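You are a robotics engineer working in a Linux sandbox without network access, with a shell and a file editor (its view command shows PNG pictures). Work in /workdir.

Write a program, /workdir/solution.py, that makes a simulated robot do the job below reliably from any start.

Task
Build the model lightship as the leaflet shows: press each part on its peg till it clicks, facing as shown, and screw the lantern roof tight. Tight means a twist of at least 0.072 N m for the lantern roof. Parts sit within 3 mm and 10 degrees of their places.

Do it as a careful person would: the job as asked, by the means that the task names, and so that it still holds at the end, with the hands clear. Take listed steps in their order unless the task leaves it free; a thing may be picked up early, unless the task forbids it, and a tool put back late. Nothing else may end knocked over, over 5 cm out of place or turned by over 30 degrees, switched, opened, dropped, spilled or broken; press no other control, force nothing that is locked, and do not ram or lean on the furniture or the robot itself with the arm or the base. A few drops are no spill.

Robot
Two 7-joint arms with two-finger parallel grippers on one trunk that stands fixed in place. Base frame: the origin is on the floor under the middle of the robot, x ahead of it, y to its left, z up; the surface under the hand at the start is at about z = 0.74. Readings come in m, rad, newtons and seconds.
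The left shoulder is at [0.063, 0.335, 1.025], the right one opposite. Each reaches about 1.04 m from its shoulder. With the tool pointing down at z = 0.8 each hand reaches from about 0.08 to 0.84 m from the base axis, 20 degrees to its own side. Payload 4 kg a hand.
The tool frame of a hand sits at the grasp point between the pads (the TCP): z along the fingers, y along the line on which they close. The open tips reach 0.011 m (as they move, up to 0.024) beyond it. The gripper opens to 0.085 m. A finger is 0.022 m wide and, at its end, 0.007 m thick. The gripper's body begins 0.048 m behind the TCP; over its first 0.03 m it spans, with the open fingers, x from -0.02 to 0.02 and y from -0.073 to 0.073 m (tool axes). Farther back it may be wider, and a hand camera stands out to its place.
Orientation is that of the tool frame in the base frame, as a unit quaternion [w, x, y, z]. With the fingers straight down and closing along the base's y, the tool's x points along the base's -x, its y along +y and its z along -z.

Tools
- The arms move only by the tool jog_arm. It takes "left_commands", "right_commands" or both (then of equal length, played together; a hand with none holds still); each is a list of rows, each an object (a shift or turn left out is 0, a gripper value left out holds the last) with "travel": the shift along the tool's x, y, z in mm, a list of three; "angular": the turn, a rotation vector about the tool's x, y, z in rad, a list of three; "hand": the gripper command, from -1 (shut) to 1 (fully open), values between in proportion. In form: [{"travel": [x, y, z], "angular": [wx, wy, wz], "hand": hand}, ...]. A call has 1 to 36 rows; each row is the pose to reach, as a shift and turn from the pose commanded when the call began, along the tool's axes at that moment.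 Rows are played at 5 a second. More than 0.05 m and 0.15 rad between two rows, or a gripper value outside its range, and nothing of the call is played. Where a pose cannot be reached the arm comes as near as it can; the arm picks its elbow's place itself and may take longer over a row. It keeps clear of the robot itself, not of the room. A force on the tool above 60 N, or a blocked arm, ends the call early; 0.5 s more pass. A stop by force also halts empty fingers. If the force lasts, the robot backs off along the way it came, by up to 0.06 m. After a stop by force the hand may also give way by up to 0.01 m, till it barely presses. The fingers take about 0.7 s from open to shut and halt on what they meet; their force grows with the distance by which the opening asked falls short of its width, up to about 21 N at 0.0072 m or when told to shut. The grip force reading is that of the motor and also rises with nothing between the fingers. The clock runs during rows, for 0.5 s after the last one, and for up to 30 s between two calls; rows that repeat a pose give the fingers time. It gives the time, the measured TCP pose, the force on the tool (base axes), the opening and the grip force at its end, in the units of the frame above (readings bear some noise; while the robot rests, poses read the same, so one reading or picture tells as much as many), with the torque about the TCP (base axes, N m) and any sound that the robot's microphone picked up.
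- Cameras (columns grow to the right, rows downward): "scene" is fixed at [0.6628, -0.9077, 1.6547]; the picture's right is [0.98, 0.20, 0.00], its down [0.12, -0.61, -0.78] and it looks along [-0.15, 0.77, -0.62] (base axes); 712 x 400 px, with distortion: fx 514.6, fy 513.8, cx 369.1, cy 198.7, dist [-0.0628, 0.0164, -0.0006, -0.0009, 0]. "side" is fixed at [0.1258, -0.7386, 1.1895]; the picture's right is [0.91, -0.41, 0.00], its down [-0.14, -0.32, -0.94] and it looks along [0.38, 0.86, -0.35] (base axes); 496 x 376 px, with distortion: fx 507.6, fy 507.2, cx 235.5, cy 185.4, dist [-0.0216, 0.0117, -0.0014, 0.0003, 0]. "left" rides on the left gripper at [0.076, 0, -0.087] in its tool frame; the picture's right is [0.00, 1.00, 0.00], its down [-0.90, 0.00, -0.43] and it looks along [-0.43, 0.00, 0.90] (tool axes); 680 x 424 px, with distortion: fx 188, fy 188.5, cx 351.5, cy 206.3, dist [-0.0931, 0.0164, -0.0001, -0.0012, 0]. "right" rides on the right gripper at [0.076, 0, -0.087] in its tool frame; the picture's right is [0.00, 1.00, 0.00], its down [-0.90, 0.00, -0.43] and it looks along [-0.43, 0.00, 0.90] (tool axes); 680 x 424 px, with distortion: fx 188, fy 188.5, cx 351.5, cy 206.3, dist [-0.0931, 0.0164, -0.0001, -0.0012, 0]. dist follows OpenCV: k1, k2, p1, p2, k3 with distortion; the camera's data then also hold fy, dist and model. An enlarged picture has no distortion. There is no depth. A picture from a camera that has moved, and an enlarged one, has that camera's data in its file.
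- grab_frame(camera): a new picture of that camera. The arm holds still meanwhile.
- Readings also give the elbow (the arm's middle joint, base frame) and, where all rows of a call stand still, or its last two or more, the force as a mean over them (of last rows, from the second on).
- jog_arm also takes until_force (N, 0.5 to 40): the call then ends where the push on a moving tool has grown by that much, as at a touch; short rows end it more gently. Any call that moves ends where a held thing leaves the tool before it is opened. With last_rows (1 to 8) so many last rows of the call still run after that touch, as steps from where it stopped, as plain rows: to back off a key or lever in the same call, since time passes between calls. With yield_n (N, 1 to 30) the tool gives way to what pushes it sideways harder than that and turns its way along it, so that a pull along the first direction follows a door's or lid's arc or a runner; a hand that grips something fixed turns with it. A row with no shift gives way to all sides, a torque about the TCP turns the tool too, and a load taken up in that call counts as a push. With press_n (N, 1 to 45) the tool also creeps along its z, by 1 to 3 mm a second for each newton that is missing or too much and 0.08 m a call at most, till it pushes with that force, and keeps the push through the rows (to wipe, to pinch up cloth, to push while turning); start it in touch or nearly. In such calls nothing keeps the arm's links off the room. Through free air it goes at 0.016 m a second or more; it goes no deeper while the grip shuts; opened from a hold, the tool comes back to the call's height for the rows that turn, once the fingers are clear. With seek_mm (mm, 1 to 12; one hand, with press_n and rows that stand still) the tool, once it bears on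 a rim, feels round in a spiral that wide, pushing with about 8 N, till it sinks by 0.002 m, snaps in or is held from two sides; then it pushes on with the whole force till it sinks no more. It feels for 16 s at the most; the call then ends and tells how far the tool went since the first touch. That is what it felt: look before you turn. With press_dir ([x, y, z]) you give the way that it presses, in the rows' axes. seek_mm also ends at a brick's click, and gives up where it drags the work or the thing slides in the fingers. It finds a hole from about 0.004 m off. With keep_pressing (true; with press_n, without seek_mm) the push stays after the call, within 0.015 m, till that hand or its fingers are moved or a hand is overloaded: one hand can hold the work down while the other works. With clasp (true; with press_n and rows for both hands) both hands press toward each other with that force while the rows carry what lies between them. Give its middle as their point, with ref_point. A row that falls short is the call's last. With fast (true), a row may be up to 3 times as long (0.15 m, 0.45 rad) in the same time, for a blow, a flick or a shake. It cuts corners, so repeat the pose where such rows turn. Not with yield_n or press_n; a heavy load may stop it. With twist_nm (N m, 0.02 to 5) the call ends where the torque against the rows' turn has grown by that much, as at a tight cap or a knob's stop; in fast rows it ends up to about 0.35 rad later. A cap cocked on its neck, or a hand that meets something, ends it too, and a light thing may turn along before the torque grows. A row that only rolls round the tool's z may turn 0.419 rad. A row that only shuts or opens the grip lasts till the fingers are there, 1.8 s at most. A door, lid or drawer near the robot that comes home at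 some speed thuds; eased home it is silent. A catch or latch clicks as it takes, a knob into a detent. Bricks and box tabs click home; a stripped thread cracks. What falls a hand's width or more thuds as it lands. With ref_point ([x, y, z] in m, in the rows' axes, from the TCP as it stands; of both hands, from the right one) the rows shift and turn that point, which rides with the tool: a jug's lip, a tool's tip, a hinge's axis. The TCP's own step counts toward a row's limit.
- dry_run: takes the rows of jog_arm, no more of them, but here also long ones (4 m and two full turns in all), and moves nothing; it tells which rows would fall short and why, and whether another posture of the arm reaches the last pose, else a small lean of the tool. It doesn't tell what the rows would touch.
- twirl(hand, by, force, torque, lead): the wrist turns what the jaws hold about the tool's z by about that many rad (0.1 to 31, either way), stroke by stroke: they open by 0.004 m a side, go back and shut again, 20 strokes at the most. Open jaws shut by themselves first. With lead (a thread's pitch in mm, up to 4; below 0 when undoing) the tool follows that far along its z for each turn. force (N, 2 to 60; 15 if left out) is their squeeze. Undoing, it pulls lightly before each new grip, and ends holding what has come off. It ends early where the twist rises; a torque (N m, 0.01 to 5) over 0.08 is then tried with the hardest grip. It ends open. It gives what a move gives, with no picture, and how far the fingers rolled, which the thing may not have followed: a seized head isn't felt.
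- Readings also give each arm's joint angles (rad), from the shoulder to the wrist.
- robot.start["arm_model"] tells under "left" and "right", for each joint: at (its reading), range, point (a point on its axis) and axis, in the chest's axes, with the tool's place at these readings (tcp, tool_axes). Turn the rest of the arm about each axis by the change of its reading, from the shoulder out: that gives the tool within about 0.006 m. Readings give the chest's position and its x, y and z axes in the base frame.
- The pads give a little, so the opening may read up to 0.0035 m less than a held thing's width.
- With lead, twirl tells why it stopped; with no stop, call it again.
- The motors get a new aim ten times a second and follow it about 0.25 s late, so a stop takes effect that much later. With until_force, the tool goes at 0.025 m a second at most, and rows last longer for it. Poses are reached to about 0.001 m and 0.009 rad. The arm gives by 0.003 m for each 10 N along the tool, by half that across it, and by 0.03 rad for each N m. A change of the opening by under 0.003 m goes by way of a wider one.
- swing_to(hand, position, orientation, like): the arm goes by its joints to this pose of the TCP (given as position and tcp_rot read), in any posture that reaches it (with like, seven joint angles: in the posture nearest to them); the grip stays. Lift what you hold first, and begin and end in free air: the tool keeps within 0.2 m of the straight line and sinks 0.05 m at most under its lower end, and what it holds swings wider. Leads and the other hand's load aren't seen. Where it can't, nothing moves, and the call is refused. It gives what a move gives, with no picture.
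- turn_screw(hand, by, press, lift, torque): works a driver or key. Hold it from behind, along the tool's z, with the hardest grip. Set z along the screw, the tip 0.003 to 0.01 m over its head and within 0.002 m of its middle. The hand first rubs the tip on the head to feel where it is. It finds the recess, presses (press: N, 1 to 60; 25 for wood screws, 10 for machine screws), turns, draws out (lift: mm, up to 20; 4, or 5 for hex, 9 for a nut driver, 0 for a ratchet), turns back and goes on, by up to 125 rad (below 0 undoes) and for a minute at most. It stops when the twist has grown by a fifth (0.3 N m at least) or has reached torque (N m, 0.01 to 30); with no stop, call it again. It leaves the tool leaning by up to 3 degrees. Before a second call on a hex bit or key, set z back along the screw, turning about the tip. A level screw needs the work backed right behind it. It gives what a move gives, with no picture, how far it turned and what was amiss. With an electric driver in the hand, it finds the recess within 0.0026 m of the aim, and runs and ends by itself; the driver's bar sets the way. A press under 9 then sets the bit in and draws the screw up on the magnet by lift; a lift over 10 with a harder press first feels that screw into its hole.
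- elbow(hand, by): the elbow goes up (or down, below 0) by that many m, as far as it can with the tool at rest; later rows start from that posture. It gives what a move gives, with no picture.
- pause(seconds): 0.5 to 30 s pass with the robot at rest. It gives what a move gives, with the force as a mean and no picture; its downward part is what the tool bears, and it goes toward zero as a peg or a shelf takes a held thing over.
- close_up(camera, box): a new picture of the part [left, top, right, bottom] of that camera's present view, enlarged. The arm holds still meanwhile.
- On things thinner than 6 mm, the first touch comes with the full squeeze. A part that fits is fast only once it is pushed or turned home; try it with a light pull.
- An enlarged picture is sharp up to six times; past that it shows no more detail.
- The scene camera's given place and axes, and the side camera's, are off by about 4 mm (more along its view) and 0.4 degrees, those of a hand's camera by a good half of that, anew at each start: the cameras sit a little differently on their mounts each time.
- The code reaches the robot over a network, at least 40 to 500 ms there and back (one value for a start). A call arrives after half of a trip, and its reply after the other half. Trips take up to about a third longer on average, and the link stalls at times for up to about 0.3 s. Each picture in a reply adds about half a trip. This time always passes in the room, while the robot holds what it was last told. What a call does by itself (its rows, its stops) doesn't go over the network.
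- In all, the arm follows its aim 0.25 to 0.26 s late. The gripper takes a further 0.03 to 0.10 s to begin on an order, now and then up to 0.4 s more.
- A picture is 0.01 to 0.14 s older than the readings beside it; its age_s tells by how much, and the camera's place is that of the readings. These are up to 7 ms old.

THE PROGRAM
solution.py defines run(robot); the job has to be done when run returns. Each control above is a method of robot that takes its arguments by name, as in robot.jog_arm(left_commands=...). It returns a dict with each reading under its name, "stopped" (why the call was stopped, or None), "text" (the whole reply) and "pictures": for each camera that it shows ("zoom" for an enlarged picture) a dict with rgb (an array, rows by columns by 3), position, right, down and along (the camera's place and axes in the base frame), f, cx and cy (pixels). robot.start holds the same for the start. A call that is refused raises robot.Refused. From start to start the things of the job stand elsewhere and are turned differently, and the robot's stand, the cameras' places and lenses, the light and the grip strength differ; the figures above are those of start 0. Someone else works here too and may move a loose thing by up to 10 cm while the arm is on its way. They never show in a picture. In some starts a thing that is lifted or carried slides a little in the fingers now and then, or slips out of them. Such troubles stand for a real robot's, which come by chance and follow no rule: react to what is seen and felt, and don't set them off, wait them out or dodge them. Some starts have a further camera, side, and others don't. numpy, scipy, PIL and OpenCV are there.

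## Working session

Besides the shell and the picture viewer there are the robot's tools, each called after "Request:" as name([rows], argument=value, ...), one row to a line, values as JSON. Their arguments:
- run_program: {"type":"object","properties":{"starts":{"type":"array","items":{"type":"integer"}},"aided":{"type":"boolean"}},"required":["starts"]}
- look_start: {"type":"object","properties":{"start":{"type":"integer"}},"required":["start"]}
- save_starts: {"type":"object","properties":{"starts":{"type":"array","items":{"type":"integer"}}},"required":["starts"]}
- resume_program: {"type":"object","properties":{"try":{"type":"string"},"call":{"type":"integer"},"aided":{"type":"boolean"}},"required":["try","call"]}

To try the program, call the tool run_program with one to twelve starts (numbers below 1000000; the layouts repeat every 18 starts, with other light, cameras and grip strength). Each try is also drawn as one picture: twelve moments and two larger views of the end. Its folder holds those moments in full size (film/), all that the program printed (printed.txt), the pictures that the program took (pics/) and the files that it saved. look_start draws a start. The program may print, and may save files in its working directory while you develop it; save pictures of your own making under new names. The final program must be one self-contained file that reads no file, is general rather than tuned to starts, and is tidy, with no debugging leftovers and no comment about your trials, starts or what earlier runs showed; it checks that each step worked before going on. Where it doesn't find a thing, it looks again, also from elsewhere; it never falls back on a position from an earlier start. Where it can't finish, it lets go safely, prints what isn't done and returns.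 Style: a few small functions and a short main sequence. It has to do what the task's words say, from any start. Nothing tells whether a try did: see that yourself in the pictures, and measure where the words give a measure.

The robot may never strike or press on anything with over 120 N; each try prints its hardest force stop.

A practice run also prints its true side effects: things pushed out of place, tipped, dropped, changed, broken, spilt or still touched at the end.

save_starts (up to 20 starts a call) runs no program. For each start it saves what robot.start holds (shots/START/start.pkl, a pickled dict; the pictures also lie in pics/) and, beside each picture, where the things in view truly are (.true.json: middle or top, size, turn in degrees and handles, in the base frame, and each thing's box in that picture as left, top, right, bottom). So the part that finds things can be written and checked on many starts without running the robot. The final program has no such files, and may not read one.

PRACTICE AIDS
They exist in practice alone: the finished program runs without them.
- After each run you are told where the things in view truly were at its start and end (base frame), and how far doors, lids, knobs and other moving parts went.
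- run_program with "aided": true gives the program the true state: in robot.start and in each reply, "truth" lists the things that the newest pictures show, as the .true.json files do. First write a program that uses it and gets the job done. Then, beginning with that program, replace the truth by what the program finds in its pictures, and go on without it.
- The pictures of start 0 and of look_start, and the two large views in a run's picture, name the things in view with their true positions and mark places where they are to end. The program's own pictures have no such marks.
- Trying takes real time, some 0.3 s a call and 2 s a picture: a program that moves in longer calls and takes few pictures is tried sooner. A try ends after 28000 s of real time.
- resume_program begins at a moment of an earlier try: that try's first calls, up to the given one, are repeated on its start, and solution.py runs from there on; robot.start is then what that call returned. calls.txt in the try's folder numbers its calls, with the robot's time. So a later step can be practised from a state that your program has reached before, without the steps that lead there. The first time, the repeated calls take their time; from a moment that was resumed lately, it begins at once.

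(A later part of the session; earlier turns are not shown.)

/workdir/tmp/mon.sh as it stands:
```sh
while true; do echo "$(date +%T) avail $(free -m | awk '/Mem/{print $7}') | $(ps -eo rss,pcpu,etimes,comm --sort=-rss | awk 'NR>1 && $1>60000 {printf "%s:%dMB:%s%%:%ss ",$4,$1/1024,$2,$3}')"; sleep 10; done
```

Request:
run_program(starts=[1,2,4,5,7,10], aided=true)

```text
start 1: the program ran to its end; ended at 773 s after 392 calls; force stops 0; side effects: none; picture: runs/039_start1/film.png
truly, at the start (base frame, m): lightship hull middle [0.506, 0.009, 0.771], turned -91.0 degrees; railed gallery middle [0.387, 0.014, 0.746], turned -141.0 degrees; beacon lens middle [0.353, -0.069, 0.749], turned -125.0 degrees; lantern sleeve middle [0.371, -0.23, 0.753], turned 70.0 degrees; deckhouse middle [0.641, 0.393, 0.755], turned 129.0 degrees; windlass middle [0.577, 0.295, 0.75], turned 60.0 degrees; lifeboat middle [0.302, 0.401, 0.747], turned 4.0 degrees; lifeboat middle [0.322, 0.205, 0.747], turned 165.0 degrees; ventilator middle [0.455, 0.257, 0.757], turned 59.0 degrees; ventilator middle [0.299, -0.032, 0.757], turned 87.0 degrees; wheelhouse middle [0.467, 0.315, 0.751], turned 54.0 degrees; ship funnel middle [0.399, 0.157, 0.761], turned -141.0 degrees; fog horn middle [0.351, 0.256, 0.757], turned -52.0 degrees; light tower middle [0.35, 0.077, 0.793], turned 88.0 degrees; lantern roof middle [0.608, -0.197, 0.752], turned -1.0 degrees; mast middle [0.443, -0.24, 0.8], turned -90.0 degrees
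truly, at the end (base frame, m): lightship hull middle [0.506, 0.009, 0.771], turned -91.0 degrees; railed gallery middle [0.506, -0.016, 0.866], turned -140.0 degrees; beacon lens middle [0.505, -0.016, 0.877], turned -68.0 degrees; lantern sleeve middle [0.371, -0.23, 0.753], turned 70.0 degrees; deckhouse middle [0.641, 0.393, 0.755], turned 129.0 degrees; windlass middle [0.577, 0.295, 0.75], turned 60.0 degrees; lifeboat middle [0.302, 0.401, 0.747], turned 4.0 degrees; lifeboat middle [0.322, 0.205, 0.747], turned 165.0 degrees; ventilator middle [0.455, 0.257, 0.757], turned 59.0 degrees; ventilator middle [0.296, -0.039, 0.757], turned 84.0 degrees; wheelhouse middle [0.467, 0.315, 0.751], turned 54.0 degrees; ship funnel middle [0.399, 0.157, 0.761], turned -141.0 degrees; fog horn middle [0.351, 0.256, 0.757], turned -52.0 degrees; light tower middle [0.506, -0.016, 0.844], turned -59.0 degrees; lantern roof middle [0.608, -0.197, 0.752], turned -1.0 degrees; mast middle [0.443, -0.24, 0.8], turned -90.0 degrees
-45.0 -30.9 at [354.9 -17.3]
   pre 9.5 7.0(way 0) d [-1.0 -0.5] -0.0 vs true [-0.1 0.2 -0.4]
   grip [46.1] off [0.1 -0.2 0.1] F [0.1, 0.6, -0.4]
   load d [-0.5 0.1 0.0] [-0.2 -0.0 0.0] like 0.51 open [46.1] vs true [-0.3 0.6 -0.4]
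   load d [0.3 -0.1 -0.0] [0.1 0.1 0.0] like 0.51 open [46.1] vs true [0.3 -0.3 -0.7]
   ship d [-0.7 -0.6] like 0.57 peg [-0.2 -0.0 0.0] sup 0.43
   above (0, 0) [0.4 0.3 38.9] F [-0.9, 0.9, -0.2]  
   push 6 [-1.1 -0.4 31.7] F [-0.4, 0.5, -0.4] free 
   above (0, 0) [-0.3 -0.5 8.3] F [0.4, 0.3, -0.7]  
   push 6 [-0.0 -0.4 0.1] F [-0.6, -1.2, 3.3] free 
   after like 0.49 dz [-0.3] 0.49 vs true [0.3 0.1 -0.4]
the railed gallery is on its seat
== 2 beacon lens call 308 t 609.9 real 1191 right final cost 2.7 tilt 0.0 w [15.6 29.6] head 45.0 29.0 at [351.9 -74.4]
   pre 8.0 3.6(way 0) d [-0.2 -0.6] 0.0 vs true [0.6 -0.0 0.6]
   grip [15.6] off [-0.4 0.2 -0.3] F [-0.2, -0.7, -0.2]
   load d [-0.1 0.4 0.0] [0.0 -0.0 -0.0] like 0.47 open [15.6] vs true [1.3 0.1 -0.4]
DROP at [436.4 -11.4 133.7]
   ! 322 jog_arm  {'heard': 'thud'}
the beacon lens slipped out of the fingers
   located 0.61
   TRUE [('[427.0 -9.0 749.0]', 0)]
   finds 0.64 beacon lens [428.4 -9.1 740.0] 0.36 ('beacon lens', 0) [429.1 -7.6 740.0]
   stranger beacon lens [428.4 -9.1 740.0] then 0.00 now 0.75
   finds 0.28 lantern sleeve [372.0 -229.4 740.0] 0.17 ('lantern sleeve', 0) [370.4 -230.2 740.0]
   scene ship [507.3 8.9] -90.9 wall 0.478 missing [] fallen [] t 692.7 real 1333
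== 2 beacon lens call 364 t 692.7 real 1362 right final cost 14.0 tilt 24.0 w [15.6 29.6] head -0.0 89.1 at [428.4 -9.1]
   pre 7.0 3.1(way 0) d [-0.1 -0.2] 0.0 vs true [1.3 -0.3 0.6]
   grip [16.0] off [-0.4 0.4 -0.1] F [-0.4, 0.3, -0.1]
   load d [-0.0 0.3 0.0] [0.1 -0.0 0.0] like 0.63 open [16.0] vs true [1.3 -0.0 -0.4]
   ! 377 elbow  {'right hand out of reach, approached as far as the arm can': 'row 1'}
   load d [-0.0 0.1 0.0] [-0.0 -0.1 0.0] like 0.52 open [16.0] vs true [0.9 -0.6 -0.1]
   ship d [0.2 -0.9] like 0.69 peg [0.6 0.0 0.0] sup 0.31
   above (0, 0) [-0.0 -0.7 31.6] F [0.8, -0.3, 0.0]  
   push 6 [-0.6 0.4 25.9] F [0.7, 0.2, -0.1] free 
   above (0, 0) [0.3 -0.1 7.8] F [0.2, -1.2, -0.4]  
   push 6 [-0.0 0.2 0.3] F [0.2, -1.2, 2.8] free 
   after like 0.78 dz [1.7] 0.79 vs true [2.0 -0.1 -0.7]
the beacon lens is on its seat
halted
calls 392 t 772.6 real 1490 cpu 320 {'jog_arm': 719, 'close_up': 153, 'pause': 34, 'twirl': 0, 'swing_to': 44, 'elbow': 14} max elbow y 0.3731

start 2: the program ran to its end; ended at 814 s after 350 calls; force stops 0; side effects: none; picture: runs/039_start2/film.png
truly, at the start (base frame, m): lightship hull middle [0.49, 0.03, 0.771], turned -90.0 degrees; railed gallery middle [0.369, -0.199, 0.746], turned -164.0 degrees; beacon lens middle [0.285, -0.26, 0.749], turned -18.0 degrees; lantern sleeve middle [0.632, -0.231, 0.753], turned 11.0 degrees; deckhouse middle [0.347, 0.13, 0.755], turned 180.0 degrees; windlass middle [0.328, 0.318, 0.75], turned 22.0 degrees; lifeboat middle [0.536, 0.282, 0.747], turned 114.0 degrees; lifeboat middle [0.346, 0.219, 0.747], turned -65.0 degrees; ventilator middle [0.313, -0.093, 0.757], turned -148.0 degrees; ventilator middle [0.349, -0.081, 0.757], turned 119.0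 degrees; wheelhouse middle [0.405, 0.411, 0.751], turned 174.0 degrees; ship funnel middle [0.265, 0.199, 0.761], turned -21.0 degrees; fog horn middle [0.595, 0.338, 0.757], turned -64.0 degrees; light tower middle [0.319, -0.003, 0.793], turned -88.0 degrees; lantern roof middle [0.522, -0.293, 0.752], turned 56.0 degrees; mast middle [0.443, -0.24, 0.8], turned -90.0 degrees
truly, at the end (base frame, m): lightship hull middle [0.49, 0.03, 0.771], turned -90.0 degrees; railed gallery middle [0.369, -0.199, 0.746], turned -164.0 degrees; beacon lens middle [0.285, -0.26, 0.749], turned -18.0 degrees; lantern sleeve middle [0.632, -0.231, 0.753], turned 11.0 degrees; deckhouse middle [0.49, 0.085, 0.805], turned -90.0 degrees; windlass middle [0.328, 0.318, 0.75], turned 22.0 degrees; lifeboat middle [0.533, 0.288, 0.747], turned -111.0 degrees; lifeboat middle [0.51, 0.158, 0.798], turned -89.0 degrees; ventilator middle [0.313, -0.093, 0.757], turned -148.0 degrees; ventilator middle [0.349, -0.081, 0.757], turned 119.0 degrees; wheelhouse middle [0.405, 0.411, 0.751], turned 174.0 degrees; ship funnel middle [0.265, 0.199, 0.761], turned -21.0 degrees; fog horn middle [0.49, 0.119, 0.831], turned -90.0 degrees; light tower middle [0.319, -0.003, 0.793], turned -88.0 degrees; lantern roof middle [0.522, -0.293, 0.752], turned 56.0 degrees; mast middle [0.443, -0.24, 0.8], turned -90.0 degrees
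4.1 740.0] 0.26 ('fog horn', 0) [470.8 297.0 740.0] 0.21 ('fog horn', 5) [473.2 293.0 740.0]
   stranger ('fog horn', 1) [473.7 292.6 740.0] then 0.00 now 0.53
   finds 0.28 lantern sleeve [631.3 -230.7 740.0] 0.16 ('lantern sleeve', 0) [632.4 -230.4 740.0] 0.09 ('lantern sleeve', 0) [630.8 -254.9 740.0]
   scene ship [489.8 30.1] -90.0 wall 0.478 missing [] fallen [(('lifeboat', 1), '[532.8 288.6 740.0]'), (('fog horn', 1), '[473.7 292.6 740.0]')] t 590.8 real 1132
== 2 fog horn call 270 t 590.8 real 1145 left RELAY cost 31.7 tilt 0.0 w [21.6 35.6] head 33.1 -150.0 at [473.7 292.6]
   pre 6.9(way 1) 6.0(way 1) 3.7(way 3) 3.4(way 0) d [-0.1 0.0] -0.2 vs true [-0.2 -0.2 1.7] 89.8 TILT 90
   grip [19.1] off [-0.2 0.2 0.3] F [-0.3, 0.2, -0.9]
   load d [-0.3 0.2 0.0] [-0.1 -0.1 -5.4] like 0.49 open [19.1] vs true [-0.5 -0.2 1.7] 89.5 TILT 90
   ! 286 elbow  {'left hand out of reach, approached as far as the arm can': 'row 1'}
   down None [0.6 -1.0 -0.9] F [0.4, -0.2, 0.0]  snap
== 2 fog horn call 293 t 677.2 real 1272 left RELAY cost 25.2 tilt 40.0 w [21.6 35.6] head -150.0 75.0 at [339.0 90.5]
   pre 8.2(way 1) 7.2(way 1) 4.1 3.4(way 3) d [-0.9 0.3] 0.9 vs true [-0.2 0.7 1.7] 89.9 TILT 90
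   grip [19.3] off [-0.3 -0.3 0.5] F [0.1, -0.1, 0.8]
   load d [-0.6 0.0 -0.0] [0.0 0.0 18.5] like 0.55 open [19.3] vs true [0.3 1.0 0.7] 91.0 TILT 92
   tuck elbow y 0.348 -> 0.292 call 304
   down None [-1.2 0.6 0.8] F [0.0, 0.1, -0.2]  snap
== 2 fog horn call 316 t 735.3 real 1368 left final cost 4.4 tilt 8.0 w [18.5 32.5] head -15.0 -0.0 at [340.8 95.8]
   pre 4.6 2.3(way 2) 2.0(way 5) 1.7(way 4) d [-2.6 0.9] -80.5 vs true [-0.1 0.4 0.2] 0.5
== 2 fog horn call 323 t 748.9 real 1396 left final cost 4.9 tilt 0.0 w [18.5 25.5] head -95.5 -0.0 at [338.2 96.6]
   pre 6.8 2.1(way 0) 1.8(way 1) 1.7(way 2) d [0.6 0.5] -0.2 vs true [0.5 0.9 0.2] 0.3
   grip [18.2] off [-0.0 0.1 0.2] F [1.4, 0.3, -0.2]
   load d [0.6 0.2 -0.0] [-0.0 0.1 -8.0] like 0.58 open [18.2] vs true [0.6 0.2 -0.8] -0.2
   load d [-0.1 -0.1 -0.0] [-0.0 0.2 15.3] like 0.57 open [18.2] vs true [-0.6 0.2 -0.2] 0.8
   ship d [-0.2 0.2] like 0.64 peg [0.1 0.1 -0.0] sup 0.24
   above (0, 0) [0.6 0.3 7.9] F [-0.7, -0.2, -0.1]  
   push 6 [-0.5 -0.1 2.3] F [1.3, 0.0, -0.8] free 
   after like 0.59 dz [1.3] 0.70 vs true [-0.2 0.0 -1.8] -0.1
the fog horn is on its seat
halted
calls 350 t 813.6 real 1502 cpu 304 {'jog_arm': 768, 'close_up': 142, 'pause': 50, 'twirl': 0, 'swing_to': 40, 'elbow': 3} max elbow y 0.4144

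start 4: the program ran to its end; ended at 571 s after 311 calls; force stops 0; side effects: none; picture: runs/039_start4/film.png
truly, at the start (base frame, m): lightship hull middle [0.522, 0.056, 0.771], turned -90.0 degrees; railed gallery middle [0.345, -0.2, 0.746], turned 52.0 degrees; beacon lens middle [0.38, 0.088, 0.749], turned -174.0 degrees; lantern sleeve middle [0.419, -0.106, 0.753], turned -58.0 degrees; deckhouse middle [0.366, 0.391, 0.755], turned -105.0 degrees; windlass middle [0.54, 0.394, 0.75], turned 166.0 degrees; lifeboat middle [0.313, -0.034, 0.747], turned -135.0 degrees; lifeboat middle [0.649, 0.327, 0.747], turned -24.0 degrees; ventilator middle [0.355, 0.26, 0.757], turned 111.0 degrees; ventilator middle [0.531, 0.316, 0.757], turned -19.0 degrees; wheelhouse middle [0.329, 0.086, 0.751], turned -61.0 degrees; ship funnel middle [0.388, 0.149, 0.761], turned -48.0 degrees; fog horn middle [0.403, 0.298, 0.757], turned 155.0 degrees; light tower middle [0.32, 0.308, 0.793], turned -42.0 degrees; lantern roof middle [0.361, -0.099, 0.752], turned 167.0 degrees; mast middle [0.493, -0.19, 0.8], turned -90.0 degrees
truly, at the end (base frame, m): lightship hull middle [0.522, 0.056, 0.771], turned -90.0 degrees; railed gallery middle [0.345, -0.2, 0.746], turned 52.0 degrees; beacon lens middle [0.38, 0.088, 0.749], turned -174.0 degrees; lantern sleeve middle [0.419, -0.106, 0.753], turned -58.0 degrees; deckhouse middle [0.366, 0.391, 0.755], turned -105.0 degrees; windlass middle [0.522, -0.092, 0.8], turned 91.0 degrees; lifeboat middle [0.442, 0.189, 0.747], turned -102.0 degrees; lifeboat middle [0.542, 0.184, 0.798], turned -90.0 degrees; ventilator middle [0.542, -0.017, 0.807], turned -90.0 degrees; ventilator middle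 [0.411, 0.108, 0.747], turned -160.0 degrees; wheelhouse middle [0.329, 0.086, 0.751], turned -61.0 degrees; ship funnel middle [0.388, 0.149, 0.761], turned -48.0 degrees; fog horn middle [0.403, 0.298, 0.757], turned 155.0 degrees; light tower middle [0.32, 0.308, 0.793], turned -42.0 degrees; lantern roof middle [0.361, -0.099, 0.752], turned 167.0 degrees; mast middle [0.493, -0.19, 0.8], turned -90.0 degrees
] like 0.42 open [12.7] vs true [-0.3 1.1 -0.9] 0.4
   ship d [0.9 -0.2] like 0.59 peg [-0.3 -0.4 0.0] sup 0.14
   above (0, 0) [0.5 0.0 8.2] F [0.0, -0.5, 0.1]  
   push 6 [0.0 0.4 2.8] F [-2.6, 0.5, 0.3] free 
   push 10 [-0.1 0.2 0.2] F [-0.9, -0.1, 0.7]  snap
   after like 0.46 dz [1.0] 0.52 vs true [0.4 0.8 -0.3] 0.1
the ventilator has clicked home
== 2 lifeboat call 227 t 424.5 real 830 left final cost 0.9 tilt 0.0 w [15.6 29.6] head -135.2 -89.9 at [312.5 -33.2]
   pre 10.1 4.9(way 1) 3.9(way 2) 3.2(way 0) d [-0.2 -1.1] -0.0 vs true [-0.7 -0.2 0.5] -0.2
   grip [14.7] off [-0.9 0.3 0.2] F [0.6, 0.3, 1.5]
   load d [-0.0 0.6 -0.0] [0.0 0.0 -19.6] like 0.81 open [14.7] vs true [-0.2 0.4 -0.5] -0.3
DROP at [472.6 183.0 67.3]
the lifeboat slipped out of the fingers
   located 0.60
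   TRUE [('[442.0 189.0 747.0]', 85), ('[649.0 327.0 747.0]', 0)]
   finds 0.65 lifeboat [648.2 326.7 740.0] 0.42 ('lifeboat', 0) [441.4 189.8 740.0] 0.37 ('lifeboat', 2) [647.2 327.5 740.0] 0.34 ('lifeboat', 1) [648.5 326.6 740.0]
   stranger ('lifeboat', 0) [441.4 189.8 740.0] then 0.00 now 0.53
   finds 0.53 ('ventilator', 1) [409.5 107.8 740.0] 0.44 ('ventilator', 3) [409.8 108.0 740.0] 0.39 ('ventilator', 0) [410.3 108.3 740.0] 0.37 ('ventilator', 4) [410.1 108.3 740.0]
   stranger ('ventilator', 1) [409.5 107.8 740.0] then 0.00 now 0.66
   finds 0.31 lantern sleeve [418.2 -104.7 740.0] 0.14 ('lantern sleeve', 0) [418.6 -102.5 740.0]
   scene ship [521.2 55.8] -89.9 wall 0.526 missing [] fallen [(('lifeboat', 0), '[441.4 189.8 740.0]'), (('ventilator', 1), '[409.5 107.8 740.0]')] t 496.6 real 995
== 2 lifeboat call 283 t 496.6 real 1042 left final cost 2.2 tilt 8.0 w [15.6 29.6] head -23.2 -89.9 at [648.2 326.7]
   pre 8.5 4.4(way 1) 3.6(way 2) 3.3(way 0) d [0.8 0.2] -0.6 vs true [0.0 -0.1 0.5] 0.1
   grip [14.9] off [-0.0 0.3 -0.2] F [-0.3, -0.7, 0.3]
   load d [0.2 0.5 -0.0] [0.0 -0.2 -8.8] like 0.65 open [14.9] vs true [0.4 0.2 -0.5] -0.4
   load d [0.0 0.0 -0.0] [0.0 -0.2 0.7] like 0.79 open [14.9] vs true [0.3 0.2 -0.7] 0.3
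   ship d [1.0 0.0] like 0.62 peg [0.2 -0.0 -0.0] sup 0.42
   above (0, 0) [0.0 -0.4 5.4] F [0.1, 0.9, -0.5]  
   push 6 [0.2 0.2 0.9] F [-0.1, -1.2, 0.4] free 
   push 10 [0.3 0.1 0.1] F [-0.3, -2.0, 0.5]  snap
   after like 0.86 dz [-1.6] 0.92 vs true [0.1 0.5 -0.6] 0.0
the lifeboat has clicked home
halted
calls 311 t 571.0 real 1149 cpu 259 {'jog_arm': 572, 'close_up': 97, 'pause': 33, 'twirl': 0, 'swing_to': 26, 'elbow': 7} max elbow y 0.4249

start 5: the program ran to its end; ended at 595 s after 320 calls; force stops 0; side effects: none; picture: runs/039_start5/film.png
truly, at the start (base frame, m): lightship hull middle [0.605, 0.036, 0.771], turned -88.0 degrees; railed gallery middle [0.487, -0.175, 0.746], turned 86.0 degrees; beacon lens middle [0.411, -0.078, 0.749], turned -163.0 degrees; lantern sleeve middle [0.592, -0.306, 0.753], turned 50.0 degrees; deckhouse middle [0.455, 0.171, 0.755], turned 159.0 degrees; windlass middle [0.469, 0.233, 0.75], turned -66.0 degrees; lifeboat middle [0.587, 0.4, 0.747], turned 56.0 degrees; lifeboat middle [0.63, 0.325, 0.747], turned 84.0 degrees; ventilator middle [0.34, 0.259, 0.757], turned -138.0 degrees; ventilator middle [0.486, 0.003, 0.757], turned -53.0 degrees; wheelhouse middle [0.42, 0.072, 0.751], turned 117.0 degrees; ship funnel middle [0.76, 0.291, 0.761], turned 54.0 degrees; fog horn middle [0.363, 0.198, 0.757], turned -136.0 degrees; light tower middle [0.336, 0.095, 0.793], turned 108.0 degrees; lantern roof middle [0.352, -0.214, 0.752], turned 9.0 degrees; mast middle [0.543, -0.24, 0.8], turned -90.0 degrees
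truly, at the end (base frame, m): lightship hull middle [0.605, 0.037, 0.771], turned -88.0 degrees; railed gallery middle [0.487, -0.175, 0.746], turned 86.0 degrees; beacon lens middle [0.411, -0.078, 0.749], turned -163.0 degrees; lantern sleeve middle [0.592, -0.306, 0.753], turned 50.0 degrees; deckhouse middle [0.602, 0.092, 0.805], turned -87.0 degrees; windlass middle [0.469, 0.233, 0.75], turned -66.0 degrees; lifeboat middle [0.579, 0.164, 0.798], turned 92.0 degrees; lifeboat middle [0.59, 0.317, 0.747], turned -28.0 degrees; ventilator middle [0.587, -0.036, 0.807], turned -87.0 degrees; ventilator middle [0.558, -0.043, 0.771], turned -81.0 degrees; wheelhouse middle [0.418, 0.07, 0.751], turned 121.0 degrees; ship funnel middle [0.76, 0.291, 0.761], turned 54.0 degrees; fog horn middle [0.363, 0.198, 0.757], turned -136.0 degrees; light tower middle [0.336, 0.095, 0.793], turned 108.0 degrees; lantern roof middle [0.352, -0.214, 0.752], turned 9.0 degrees; mast middle [0.543, -0.24, 0.8], turned -90.0 degrees
4) 1.3(way 2) d [0.5 0.2] 2.2 vs true [-0.3 0.2 -0.2] 0.6
   grip [13.4] off [0.7 0.5 -0.1] F [0.0, -0.2, -0.2]
   load d [-0.1 0.1 -0.0] [0.0 0.1 7.7] like 0.52 open [13.4] vs true [-0.3 0.4 -0.2] 1.0
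   load d [0.2 0.0 -0.0] [-0.0 -0.1 -30.2] like 0.29 open [13.4] vs true [-0.3 -0.1 0.1] -1.0
   ship d [-1.2 -0.9] like 0.50 peg [0.3 0.4 0.0] sup 0.29
   above (0, 0) [0.0 -0.7 9.0] F [-0.2, 0.0, 0.2]  
   push 6 [0.5 -0.1 2.3] F [-1.8, -0.6, 0.3] free 
   push 10 [0.4 0.1 0.3] F [-0.6, 0.8, 0.8]  snap
   after like 0.45 dz [-0.3] 0.46 vs true [-0.4 -0.6 -0.2] -0.7
the ventilator has clicked home
== 2 lifeboat call 230 t 440.0 real 922 left final cost 0.8 tilt 0.0 w [15.6 29.6] head 84.0 -87.7 at [629.3 324.6]
   pre 9.6 5.1(way 1) 3.6(way 2) 3.5(way 0) d [1.3 0.7] -0.4 vs true [0.6 0.3 0.5] -0.4
   grip [14.7] off [-0.6 0.1 0.6] F [0.8, -1.6, 1.3]
   load d [0.5 0.3 -0.0] [0.0 0.0 0.3] like 0.71 open [14.7] vs true [0.4 -0.1 -0.5] -0.3
DROP at [570.2 251.8 62.0]
the lifeboat slipped out of the fingers
   located 0.60
   TRUE [('[587.0 400.0 747.0]', 0), ('[590.0 317.0 747.0]', 85)]
   finds 0.69 lifeboat [586.8 399.2 740.0] 0.50 ('lifeboat', 0) [589.4 317.5 740.0] 0.40 lifeboat [590.3 317.4 740.0] 0.38 ('lifeboat', 0) [587.6 401.5 740.0]
   stranger ('lifeboat', 0) [589.4 317.5 740.0] then 0.00 now 0.63
   finds 0.18 lantern sleeve [593.4 -305.1 740.0] 0.09 ('lantern sleeve', 0) [593.7 -304.0 740.0]
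   scene ship [604.9 36.4] -87.3 wall 0.478 missing ['ventilator'] fallen [(('lifeboat', 0), '[589.4 317.5 740.0]')] t 514.5 real 1079
== 2 lifeboat call 288 t 514.5 real 1081 left final cost 1.8 tilt 0.0 w [15.6 29.6] head -124.9 -87.3 at [586.8 399.2]
   tuck elbow y 0.371 -> 0.320 call 294
   pre 7.8 4.6(way 1) 3.8(way 2) 3.2(way 0) d [0.9 -0.1] 0.9 vs true [0.8 -0.9 0.5] -0.1
   grip [15.1] off [0.7 -0.4 0.5] F [-0.9, -0.1, -0.2]
   load d [0.3 -0.6 -0.0] [0.0 -0.2 -3.8] like 0.70 open [15.1] vs true [0.1 -0.8 -0.5] -0.3
   load d [-0.4 0.1 -0.0] [0.0 -0.2 1.9] like 0.77 open [15.1] vs true [0.4 -0.5 -0.7] 0.1
   ship d [1.0 0.2] like 0.64 peg [0.1 0.0 -0.0] sup 0.53
   above (0, 0) [-0.3 -0.3 7.5] F [-0.3, -0.4, 0.0]  
   push 6 [0.5 -0.1 0.2] F [0.9, 1.5, 1.7] free 
   push 10 [0.6 -0.1 -0.6] F [0.8, -0.1, -1.2]  snap
   after like 0.73 dz [-2.0] 0.91 vs true [0.7 0.5 -0.5] 0.3
the lifeboat has clicked home
halted
calls 320 t 594.8 real 1194 cpu 242 {'jog_arm': 582, 'close_up': 106, 'pause': 33, 'twirl': 0, 'swing_to': 35, 'elbow': 0} max elbow y 0.3711

start 7: the program ran to its end; ended at 647 s after 304 calls; force stops 0; side effects: none; picture: runs/039_start7/film.png
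truly, at the start (base frame, m): lightship hull middle [0.579, 0.039, 0.771], turned -91.0 degrees; railed gallery middle [0.767, -0.266, 0.746], turned 155.0 degrees; beacon lens middle [0.451, -0.007, 0.749], turned 131.0 degrees; lantern sleeve middle [0.347, 0.027, 0.753], turned 11.0 degrees; deckhouse middle [0.445, 0.393, 0.755], turned 102.0 degrees; windlass middle [0.631, 0.376, 0.75], turned 145.0 degrees; lifeboat middle [0.386, 0.223, 0.747], turned -166.0 degrees; lifeboat middle [0.348, 0.387, 0.747], turned 116.0 degrees; ventilator middle [0.421, -0.059, 0.757], turned -18.0 degrees; ventilator middle [0.449, 0.183, 0.757], turned -153.0 degrees; wheelhouse middle [0.647, 0.428, 0.751], turned 151.0 degrees; ship funnel middle [0.539, 0.312, 0.761], turned 26.0 degrees; fog horn middle [0.392, 0.161, 0.757], turned 164.0 degrees; light tower middle [0.4, -0.304, 0.793], turned -114.0 degrees; lantern roof middle [0.381, -0.131, 0.752], turned 68.0 degrees; mast middle [0.543, -0.24, 0.8], turned -90.0 degrees
truly, at the end (base frame, m): lightship hull middle [0.579, 0.039, 0.771], turned -91.0 degrees; railed gallery middle [0.767, -0.266, 0.746], turned 155.0 degrees; beacon lens middle [0.451, -0.007, 0.749], turned 131.0 degrees; lantern sleeve middle [0.347, 0.027, 0.753], turned 11.0 degrees; deckhouse middle [0.445, 0.393, 0.755], turned 102.0 degrees; windlass middle [0.576, -0.109, 0.8], turned 89.0 degrees; lifeboat middle [0.386, 0.223, 0.747], turned -166.0 degrees; lifeboat middle [0.348, 0.387, 0.747], turned 116.0 degrees; ventilator middle [0.533, -0.062, 0.761], turned -102.0 degrees; ventilator middle [0.598, -0.034, 0.807], turned -91.0 degrees; wheelhouse middle [0.647, 0.428, 0.751], turned 151.0 degrees; ship funnel middle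 [0.539, 0.312, 0.761], turned 26.0 degrees; fog horn middle [0.392, 0.161, 0.757], turned 164.0 degrees; light tower middle [0.4, -0.304, 0.793], turned -114.0 degrees; lantern roof middle [0.381, -0.131, 0.752], turned 68.0 degrees; mast middle [0.543, -0.24, 0.8], turned -90.0 degrees
29.0 740.0] 0.16 ('lantern sleeve', 0) [345.4 30.3 740.0] 0.10 ('lantern sleeve', 0) [333.2 8.5 740.0] 0.10 ('lantern sleeve', 0) [332.9 51.8 740.0]
   scene ship [578.8 39.9] -90.9 wall 0.478 missing ['ventilator'] fallen [] t 418.6 real 990
== 1 windlass call 201 t 418.6 real 990 left final cost 1.5 tilt 0.0 w [16.0 30.0] head 29.3 -0.9 at [467.4 144.1]
   pre 4.9 2.6(way 1) d [-0.1 -1.2] -0.6 vs true [0.3 -0.1 0.1] -0.3
   grip [16.2] off [0.8 0.4 -0.7] F [0.5, -0.5, 0.3]
   load d [-0.1 0.4 -0.0] [0.0 0.0 9.7] like 0.36 open [16.2] vs true [-0.0 0.2 0.1] 0.3
   load d [0.1 -0.0 -0.0] [0.0 -0.1 -1.9] like 0.52 open [16.2] vs true [-0.5 0.6 0.4] -0.0
   ship d [0.7 0.0] like 0.41 peg [-0.8 -1.6 -0.0] sup 0.42
   above (0, 0) [-0.0 0.3 8.3] F [0.2, 0.4, 0.7]  
   push 6 [-0.5 -0.3 1.9] F [0.1, -0.6, -0.7] free 
   push 10 [-0.5 -0.1 0.2] F [0.9, -0.2, 1.4]  snap
   after like 0.40 dz [0.2] 0.41 vs true [0.1 0.8 0.0] 0.2
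the windlass has clicked home
== 2 buoy call 225 t 494.0 real 1106 right final cost 0.3 tilt 0.0 w [18.0 32.0] head 60.0 29.2 at [339.0 -11.5]
   pre 5.5 2.7(way 0) d [-0.6 -0.6] -0.0
   grip [17.9] off [0.1 0.6 0.1] F [0.3, -0.2, 0.5]
   load d [-0.3 0.3 0.0] [0.0 -0.1 -0.0] like 0.42 open [17.9]
DROP at [502.9 -121.6 35.4]
the buoy slipped out of the fingers
   located 0.59
   TRUE []
   finds 0.48 buoy [489.6 -117.0 740.0] 0.18 ('buoy', 0) [489.7 -117.8 740.0]
   stranger buoy [489.6 -117.0 740.0] then 0.00 now 0.57
   finds 0.27 lantern sleeve [346.1 28.9 740.0] 0.16 ('lantern sleeve', 0) [345.6 29.5 740.0] 0.10 ('lantern sleeve', 0) [332.7 51.9 740.0] 0.09 ('lantern sleeve', 0) [332.9 4.5 740.0]
   scene ship [578.9 39.6] -90.9 wall 0.478 missing ['ventilator'] fallen [] t 580.5 real 1262
== 2 buoy call 283 t 580.5 real 1263 right final cost 1.4 tilt 0.0 w [18.0 32.0] head -0.0 29.1 at [489.6 -117.0]
   pre 4.8 2.4(way 0) d [-0.5 -0.5] 0.0
   grip [17.8] off [0.0 0.0 0.6] F [-0.2, -0.4, -0.1]
   load d [-0.4 0.2 0.0] [0.0 -0.2 0.0] like 0.55 open [17.8]
   load d [-0.1 0.0 0.0] [-0.0 -0.2 -0.0] like 0.40 open [17.3]
   ship d [-1.3 1.2] like 0.59 peg [-0.7 -1.8 0.0] sup 0.29
   above (0, 0) [-0.1 -0.1 8.4] F [-0.2, 0.5, -0.1]  
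   push 6 [-0.3 -0.4 2.7] F [0.4, 1.1, 0.2] free 
   push 10 [-0.2 -0.3 -0.2] F [-1.0, -0.3, 0.4]  snap
   after like 0.37 dz [1.3] 0.44
the buoy has clicked home
halted
calls 304 t 646.4 real 1346 cpu 327 {'jog_arm': 636, 'close_up': 118, 'pause': 39, 'twirl': 0, 'swing_to': 31, 'elbow': 0} max elbow y 0.3611

start 10: the program ran to its end; ended at 591 s after 318 calls; force stops 0; side effects: none; picture: runs/039_start10/film.png
truly, at the start (base frame, m): lightship hull middle [0.471, 0.099, 0.771], turned -90.0 degrees; railed gallery middle [0.343, -0.103, 0.746], turned -27.0 degrees; beacon lens middle [0.353, -0.174, 0.749], turned 73.0 degrees; lantern sleeve middle [0.339, 0.205, 0.753], turned -22.0 degrees; deckhouse middle [0.558, 0.382, 0.755], turned 6.0 degrees; windlass middle [0.412, 0.449, 0.75], turned -88.0 degrees; lifeboat middle [0.254, -0.005, 0.747], turned 119.0 degrees; lifeboat middle [0.326, 0.35, 0.747], turned -69.0 degrees; ventilator middle [0.276, 0.06, 0.757], turned -95.0 degrees; ventilator middle [0.241, 0.41, 0.757], turned -57.0 degrees; wheelhouse middle [0.261, 0.28, 0.751], turned -125.0 degrees; ship funnel middle [0.584, 0.213, 0.761], turned -99.0 degrees; fog horn middle [0.467, 0.349, 0.757], turned 135.0 degrees; light tower middle [0.352, 0.106, 0.793], turned -115.0 degrees; lantern roof middle [0.3, -0.177, 0.752], turned -104.0 degrees; mast middle [0.443, -0.19, 0.8], turned -90.0 degrees
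truly, at the end (base frame, m): lightship hull middle [0.471, 0.099, 0.771], turned -90.0 degrees; railed gallery middle [0.343, -0.103, 0.746], turned -27.0 degrees; beacon lens middle [0.353, -0.174, 0.749], turned 73.0 degrees; lantern sleeve middle [0.339, 0.205, 0.753], turned -22.0 degrees; deckhouse middle [0.558, 0.382, 0.755], turned 6.0 degrees; windlass middle [0.472, -0.049, 0.8], turned -89.0 degrees; lifeboat middle [0.254, -0.005, 0.747], turned 119.0 degrees; lifeboat middle [0.326, 0.35, 0.747], turned -69.0 degrees; ventilator middle [0.451, 0.026, 0.807], turned -89.0 degrees; ventilator middle [0.241, 0.41, 0.757], turned -57.0 degrees; wheelhouse middle [0.261, 0.28, 0.751], turned -125.0 degrees; ship funnel middle [0.584, 0.213, 0.761], turned -99.0 degrees; fog horn middle [0.467, 0.349, 0.757], turned 135.0 degrees; light tower middle [0.352, 0.106, 0.793], turned -115.0 degrees; lantern roof middle [0.3, -0.177, 0.752], turned -104.0 degrees; mast middle [0.443, -0.19, 0.8], turned -90.0 degrees
2 windlass call 204 t 371.8 real 851 left final cost 0.7 tilt 0.0 w [16.0 30.0] head 1.8 0.2 at [411.4 450.1]
   pre 6.7 2.5(way 1) d [-0.5 -0.7] 0.7 vs true [-1.1 0.4 0.0] 0.5
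   grip [16.0] off [-0.4 0.3 -0.5] F [0.3, 0.2, -0.8]
   load d [0.1 0.6 -0.0] [0.0 -0.0 0.5] like 0.34 open [16.0] vs true [-1.0 0.0 0.0] 0.5
DROP at [422.8 -32.3 68.7]
the windlass slipped out of the fingers
   located 0.59
   finds 0.29 ventilator [240.2 410.7 740.0] 0.17 ('ventilator', 1) [199.5 426.0 740.0] 0.15 ('ventilator', 2) [199.6 430.3 740.0] 0.15 ('ventilator', 0) [199.6 430.3 740.0]
   TRUE [('[370.0 -24.0 752.0]', 90)]
   finds 0.23 ('windlass', 1) [371.9 -23.8 740.0] 0.11 ('windlass', 0) [368.0 -24.0 740.0] 0.11 windlass [372.3 -25.4 740.0]
   stranger ('windlass', 1) [371.9 -23.8 740.0] then 0.00 now 0.28
   finds 0.29 lantern sleeve [339.7 205.0 740.0] 0.16 ('lantern sleeve', 0) [339.4 208.8 740.0]
   scene ship [470.6 98.8] -89.8 wall 0.526 missing [] fallen [(('windlass', 1), '[371.9 -23.8 740.0]')] t 455.4 real 1024
== 2 windlass call 263 t 455.4 real 1030 left RELAY cost 5.4 tilt 8.0 w [16.0 30.0] head -0.7 -120.0 at [371.9 -23.8]
   pre 5.2(way 1) 4.5(way 1) 2.6 d [-0.0 -0.1] -0.6 vs true [-0.4 0.1 -0.0] -90.2 TILT 90
   grip [16.1] off [0.6 0.1 -0.6] F [0.2, 0.1, -0.4]
   load d [-0.2 -0.1 -0.0] [0.0 0.1 10.7] like 0.39 open [16.1] vs true [-0.6 0.0 -0.0] -89.6 TILT 90
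   down None [0.4 1.7 0.3] F [0.2, -0.6, 0.2]  snap
== 2 windlass call 285 t 528.7 real 1131 left final cost 0.5 tilt 0.0 w [16.0 30.0] head -30.0 0.2 at [326.2 10.2]
   pre 5.2 2.7(way 0) d [-2.0 -0.7] 89.3 vs true [-0.7 0.5 0.0] 0.3
== 2 windlass call 292 t 542.2 real 1150 left final cost 0.8 tilt 0.0 w [16.0 30.0] head -120.7 0.2 at [324.3 9.5]
   pre 5.2 2.3(way 1) d [0.6 0.1] 0.3 vs true [-0.1 0.7 0.0] 0.6
   grip [16.2] off [0.8 -0.3 -0.9] F [-0.9, -0.3, 0.2]
   load d [-0.1 -0.4 -0.0] [-0.0 -0.1 -2.9] like 0.41 open [16.2] vs true [-0.4 1.0 0.0] 0.5
   load d [-0.0 -0.0 0.0] [-0.0 -0.1 -2.3] like 0.52 open [16.2] vs true [-0.9 0.5 -0.5] -0.1
   ship d [-0.2 0.6] like 0.43 peg [0.1 -1.9 -0.0] sup 0.51
   above (0, 0) [0.3 0.2 8.9] F [-1.1, -0.9, -0.1]  
   push 6 [0.1 0.1 1.6] F [0.0, 1.0, -0.4] free 
   push 10 [-0.2 0.0 -0.0] F [0.8, -0.2, 0.4]  snap
   after like 0.37 dz [0.4] 0.39 vs true [-1.0 0.0 0.0] -0.7
the windlass has clicked home
halted
calls 318 t 590.9 real 1231 cpu 260 {'jog_arm': 595, 'close_up': 107, 'pause': 34, 'twirl': 0, 'swing_to': 29, 'elbow': 0} max elbow y 0.4058
```

```bash
cd /workdir; pkill -f tmp/mon.sh; sort -k3 -n tmp/mon.txt | head -1 | cut -c1-260; for s in 1 2 4 5 7 10; do echo "--- $s"; grep -h "DROP\|TRUE\|scene ship\|^==\|^the \|^no \|LOST\|Trace" runs/039_start$s/printed.txt | grep -v "slipped\|clicked\|on its seat" | cut -c1-175 | sed 's/ship \[.*wall [0-9.]*//; s/call [0-9]* t [0-9.]* real [0-9]*//' | tail -n +3 | head -16; done
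```

```text
17:09:29 avail 1973 | python3.13:325MB:25.8%:1126s python3.13:324MB:22.7%:1104s python3.13:321MB:21.7%:1126s python3.13:316MB:21.1%:1127s python3.13:308MB:22.9%:1127s python3.13:301MB:22.9%:1101s 
--- 1
DROP at [458.7 -4.4 72.8]
   TRUE [('[325.0 -31.0 752.0]', 94)]
   scene  missing [] fallen [(('light tower', 0), '[344.2 -37.9 740.0]')] t 163.1 real 361
== 0 light tower  right RELAY cost 14.4 tilt 24.0 w [30.5 44.5] head 159.7 165.0 at [344.2 -37.9]
== 0 light tower  left final cost 0.3 tilt 0.0 w [24.5 38.5] head -60.0 -31.0 at [282.9 46.2]
== 1 railed gallery  left final cost 0.1 tilt 0.0 w [46.0 60.0] head -45.0 -30.9 at [377.6 44.5]
DROP at [457.6 -3.2 169.0]
   TRUE [('[354.0 -18.0 746.0]', 0)]
   scene  missing [] fallen [(('railed gallery', 0), '[354.8 -17.1 740.0]')] t 381.9 real 756
== 1 railed gallery 
no railed gallery is in sight and in reach
   TRUE [('[354.0 -18.0 746.0]', 0)]
   scene  missing [] fallen [(('railed gallery', 0), '[355.0 -17.0 740.0]')] t 456.3 real 917
== 1 railed gallery 
no railed gallery is in sight and in reach
   TRUE [('[354.0 -18.0 746.0]', 0)]
--- 2
DROP at [523.6 227.9 66.9]
   TRUE [('[533.0 288.0 747.0]', 180), ('[346.0 219.0 747.0]', 0)]
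   scene  missing [] fallen [(('lifeboat', 1), '[532.8 288.7 740.0]')] t 190.8 real 393
== 0 lifeboat  left final cost 1.4 tilt 0.0 w [15.6 29.6] head -64.6 -90.0 at [345.7 218.9]
== 0 lifeboat  left final cost 1.1 tilt 0.0 w [15.6 29.6] head -73.7 -90.0 at [385.0 267.9]
== 1 deckhouse  left final cost 1.4 tilt 0.0 w [40.0 54.0] head -0.3 90.1 at [347.6 129.7]
DROP at [419.1 109.0 62.0]
   TRUE [('[390.0 115.0 755.0]', 0)]
   scene  missing [] fallen [(('lifeboat', 1), '[532.8 288.3 740.0]')] t 401.6 real 793
== 1 deckhouse  left final cost 20.8 tilt 32.0 w [40.0 47.0] head -97.4 -90.0 at [390.4 115.4]
== 2 fog horn  left final cost 4.4 tilt 0.0 w [18.5 32.5] head 25.8 0.0 at [596.6 336.0]
DROP at [498.3 250.3 62.0]
   TRUE [('[475.0 293.0 747.0]', 90)]
   scene  missing [] fallen [(('lifeboat', 1), '[532.8 288.6 740.0]'), (('fog horn', 1), '[473.7 292.6 740.0]')] t 590.8 real 1132
== 2 fog horn  left RELAY cost 31.7 tilt 0.0 w [21.6 35.6] head 33.1 -150.0 at [473.7 292.6]
== 2 fog horn  left RELAY cost 25.2 tilt 40.0 w [21.6 35.6] head -150.0 75.0 at [339.0 90.5]
--- 4
DROP at [468.3 -26.1 69.0]
   TRUE [('[421.0 5.0 748.0]', 90)]
   scene  missing [] fallen [(('windlass', 0), '[421.5 7.2 740.0]')] t 156.0 real 313
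== 0 windlass  left RELAY cost 9.2 tilt 16.0 w [24.0 38.0] head -137.8 45.0 at [421.5 7.2]
== 0 windlass  left final cost 0.5 tilt 0.0 w [16.0 30.0] head -45.0 0.1 at [384.3 -6.3]
== 1 ventilator  left final cost 0.6 tilt 0.0 w [13.6 27.6] head 73.3 0.0 at [530.1 316.6]
DROP at [442.2 130.8 49.7]
   TRUE [('[411.0 108.0 747.0]', 90), ('[355.0 260.0 757.0]', 0)]
   scene  missing [] fallen [(('ventilator', 1), '[409.7 108.1 740.0]')] t 342.7 real 694
== 1 ventilator  left final cost 7.6 tilt 0.0 w [13.0 27.0] head 111.0 -89.9 at [354.0 260.4]
== 2 lifeboat  left final cost 0.9 tilt 0.0 w [15.6 29.6] head -135.2 -89.9 at [312.5 -33.2]
DROP at [472.6 183.0 67.3]
   TRUE [('[442.0 189.0 747.0]', 85), ('[649.0 327.0 747.0]', 0)]
   scene  missing [] fallen [(('lifeboat', 0), '[441.4 189.8 740.0]'), (('ventilator', 1), '[409.5 107.8 740.0]')] t 496.6 real 995
== 2 lifeboat  left final cost 2.2 tilt 8.0 w [15.6 29.6] head -23.2 -89.9 at [648.2 326.7]
--- 5
DROP at [556.8 91.8 69.8]
   TRUE [('[424.0 144.0 755.0]', 0)]
   scene  missing [] fallen [] t 152.9 real 384
== 0 deckhouse  left final cost 0.8 tilt 0.0 w [40.0 54.0] head -109.3 -87.3 at [423.7 144.1]
the deckhouse has slid in the fingers
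== 0 deckhouse  left final cost 0.4 tilt 0.0 w [40.0 54.0] head -30.0 -87.3 at [460.8 149.7]
== 1 ventilator  right final cost 0.3 tilt 0.0 w [13.6 27.6] head 39.5 2.3 at [485.9 3.5]
DROP at [569.4 -40.5 77.2]
   TRUE [('[558.0 -43.0 771.0]', 0), ('[340.0 259.0 757.0]', 0)]
   scene  missing [] fallen [('ventilator', '[556.3 -44.7 753.8]')] t 361.1 real 806
== 1 ventilator  left final cost 1.7 tilt 0.0 w [13.6 27.6] head -49.6 2.7 at [339.5 259.2]
== 2 lifeboat  left final cost 0.8 tilt 0.0 w [15.6 29.6] head 84.0 -87.7 at [629.3 324.6]
DROP at [570.2 251.8 62.0]
   TRUE [('[587.0 400.0 747.0]', 0), ('[590.0 317.0 747.0]', 85)]
   scene  missing ['ventilator'] fallen [(('lifeboat', 0), '[589.4 317.5 740.0]')] t 514.5 real 1079
== 2 lifeboat  left final cost 1.8 tilt 0.0 w [15.6 29.6] head -124.9 -87.3 at [586.8 399.2]
--- 7
DROP at [524.5 -40.3 69.2]
   TRUE [('[533.0 -62.0 761.0]', 89), ('[449.0 183.0 757.0]', 0)]
   scene  missing [] fallen [(('ventilator', 0), '[534.1 -60.7 753.8]')] t 169.2 real 396
== 0 ventilator  left final cost 0.8 tilt 0.0 w [13.6 27.6] head -61.9 -0.9 at [448.9 184.0]
the ventilator has slid in the fingers
== 0 ventilator  left final cost 0.6 tilt 0.0 w [13.6 27.6] head -30.0 -0.9 at [429.9 79.8]
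== 1 windlass  left final cost 1.6 tilt 0.0 w [16.0 30.0] head 55.2 -0.8 at [630.3 377.2]
DROP at [495.2 88.7 41.9]
   TRUE [('[467.0 143.0 750.0]', 0)]
   scene  missing ['ventilator'] fallen [] t 418.6 real 990
== 1 windlass  left final cost 1.5 tilt 0.0 w [16.0 30.0] head 29.3 -0.9 at [467.4 144.1]
== 2 buoy  right final cost 0.3 tilt 0.0 w [18.0 32.0] head 60.0 29.2 at [339.0 -11.5]
DROP at [502.9 -121.6 35.4]
   TRUE []
   scene  missing ['ventilator'] fallen [] t 580.5 real 1262
== 2 buoy  right final cost 1.4 tilt 0.0 w [18.0 32.0] head -0.0 29.1 at [489.6 -117.0]
--- 10
DROP at [380.4 8.3 42.0]
   TRUE [('[366.0 4.0 757.0]', 0), ('[241.0 410.0 757.0]', 0)]
   scene  missing [] fallen [] t 149.5 real 374
== 0 ventilator  left final cost 0.5 tilt 0.0 w [13.6 27.6] head -5.2 0.2 at [365.9 5.0]
== 1 mast  left final cost 2.1 tilt 0.0 w [12.0 26.0] head -45.0 -14.8 at [506.4 -189.6]
DROP at [417.5 -115.1 25.8]
   TRUE [('[443.0 -190.0 800.0]', 0)]
   scene  missing [] fallen [] t 294.8 real 735
== 1 mast  left final cost 1.0 tilt 0.0 w [12.0 26.0] head -45.0 -14.8 at [430.5 -123.3]
== 2 windlass  left final cost 0.7 tilt 0.0 w [16.0 30.0] head 1.8 0.2 at [411.4 450.1]
DROP at [422.8 -32.3 68.7]
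   TRUE [('[370.0 -24.0 752.0]', 90)]
   scene  missing [] fallen [(('windlass', 1), '[371.9 -23.8 740.0]')] t 455.4 real 1024
== 2 windlass  left RELAY cost 5.4 tilt 8.0 w [16.0 30.0] head -0.7 -120.0 at [371.9 -23.8]
== 2 windlass  left final cost 0.5 tilt 0.0 w [16.0 30.0] head -30.0 0.2 at [326.2 10.2]
== 2 windlass  left final cost 0.8 tilt 0.0 w [16.0 30.0] head -120.7 0.2 at [324.3 9.5]
```

```bash
cd /workdir; grep -n "gallery" runs/039_start1/printed.txt | cut -c1-230 | head -30; sed -n '/DROP at \[457.6/,/beacon lens call/p' runs/039_start1/printed.txt | grep -v "finds\|located" | cut -c1-200 | head -50
```

```text
35:== 1 railed gallery call 151 t 301.6 real 564 left final cost 0.1 tilt 0.0 w [46.0 60.0] head -45.0 -30.9 at [377.6 44.5]
40:the railed gallery slipped out of the fingers
43:   finds 0.51 ('railed gallery', 0) [354.8 -17.1 740.0] 0.49 railed gallery [354.8 -17.1 740.0]
44:   stranger ('railed gallery', 0) [354.8 -17.1 740.0] then 0.00 now 0.63
46:   scene ship [507.3 9.0] -90.9 wall 0.478 missing [] fallen [(('railed gallery', 0), '[354.8 -17.1 740.0]')] t 381.9 real 756
47:== 1 railed gallery call 206 t 381.9 real 787
48:no railed gallery is in sight and in reach
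51:   finds 0.51 ('railed gallery', 0) [355.0 -17.0 740.0] 0.51 railed gallery [355.0 -17.1 740.0] 0.07 railed gallery [340.9 -17.6 740.0]
52:   stranger ('railed gallery', 0) [355.0 -17.0 740.0] then 0.00 now 0.64
54:   scene ship [507.4 9.1] -90.9 wall 0.478 missing [] fallen [(('railed gallery', 0), '[355.0 -17.0 740.0]')] t 456.3 real 917
55:== 1 railed gallery call 242 t 456.3 real 951
56:no railed gallery is in sight and in reach
59:   finds 0.52 railed gallery [354.9 -17.3 740.0] 0.51 ('railed gallery', 0) [355.0 -17.2 740.0] 0.09 railed gallery [344.1 -27.7 740.0] 0.07 ('railed gallery', 0) [347.1 -27.2 740.0]
60:   stranger railed gallery [354.9 -17.3 740.0] then 0.00 now 0.61
63:== 1 railed gallery call 278 t 529.7 real 1085 left final cost 3.1 tilt 8.0 w [46.0 60.0] head -45.0 -30.9 at [354.9 -17.3]
74:the railed gallery is on its seat
DROP at [457.6 -3.2 169.0]
the railed gallery slipped out of the fingers
   TRUE [('[354.0 -18.0 746.0]', 0)]
   stranger ('railed gallery', 0) [354.8 -17.1 740.0] then 0.00 now 0.63
   scene ship [507.3 9.0] -90.9 wall 0.478 missing [] fallen [(('railed gallery', 0), '[354.8 -17.1 740.0]')] t 381.9 real 756
== 1 railed gallery call 206 t 381.9 real 787
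no railed gallery is in sight and in reach
   TRUE [('[354.0 -18.0 746.0]', 0)]
   stranger ('railed gallery', 0) [355.0 -17.0 740.0] then 0.00 now 0.64
   scene ship [507.4 9.1] -90.9 wall 0.478 missing [] fallen [(('railed gallery', 0), '[355.0 -17.0 740.0]')] t 456.3 real 917
== 1 railed gallery call 242 t 456.3 real 951
no railed gallery is in sight and in reach
   TRUE [('[354.0 -18.0 746.0]', 0)]
   stranger railed gallery [354.9 -17.3 740.0] then 0.00 now 0.61
   scene ship [507.3 9.1] -90.9 wall 0.478 missing [] fallen [] t 529.7 real 1085
== 1 railed gallery call 278 t 529.7 real 1085 left final cost 3.1 tilt 8.0 w [46.0 60.0] head -45.0 -30.9 at [354.9 -17.3]
   pre 9.5 7.0(way 0) d [-1.0 -0.5] -0.0 vs true [-0.1 0.2 -0.4]
   grip [46.1] off [0.1 -0.2 0.1] F [0.1, 0.6, -0.4]
   load d [-0.5 0.1 0.0] [-0.2 -0.0 0.0] like 0.51 open [46.1] vs true [-0.3 0.6 -0.4]
   load d [0.3 -0.1 -0.0] [0.1 0.1 0.0] like 0.51 open [46.1] vs true [0.3 -0.3 -0.7]
   ship d [-0.7 -0.6] like 0.57 peg [-0.2 -0.0 0.0] sup 0.43
   above (0, 0) [0.4 0.3 38.9] F [-0.9, 0.9, -0.2]  
   push 6 [-1.1 -0.4 31.7] F [-0.4, 0.5, -0.4] free 
   above (0, 0) [-0.3 -0.5 8.3] F [0.4, 0.3, -0.7]  
   push 6 [-0.0 -0.4 0.1] F [-0.6, -1.2, 3.3] free 
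   after like 0.49 dz [-0.3] 0.49 vs true [0.3 0.1 -0.4]
the railed gallery is on its seat
== 2 beacon lens call 308 t 609.9 real 1191 right final cost 2.7 tilt 0.0 w [15.6 29.6] head 45.0 29.0 at [351.9 -74.4]
```

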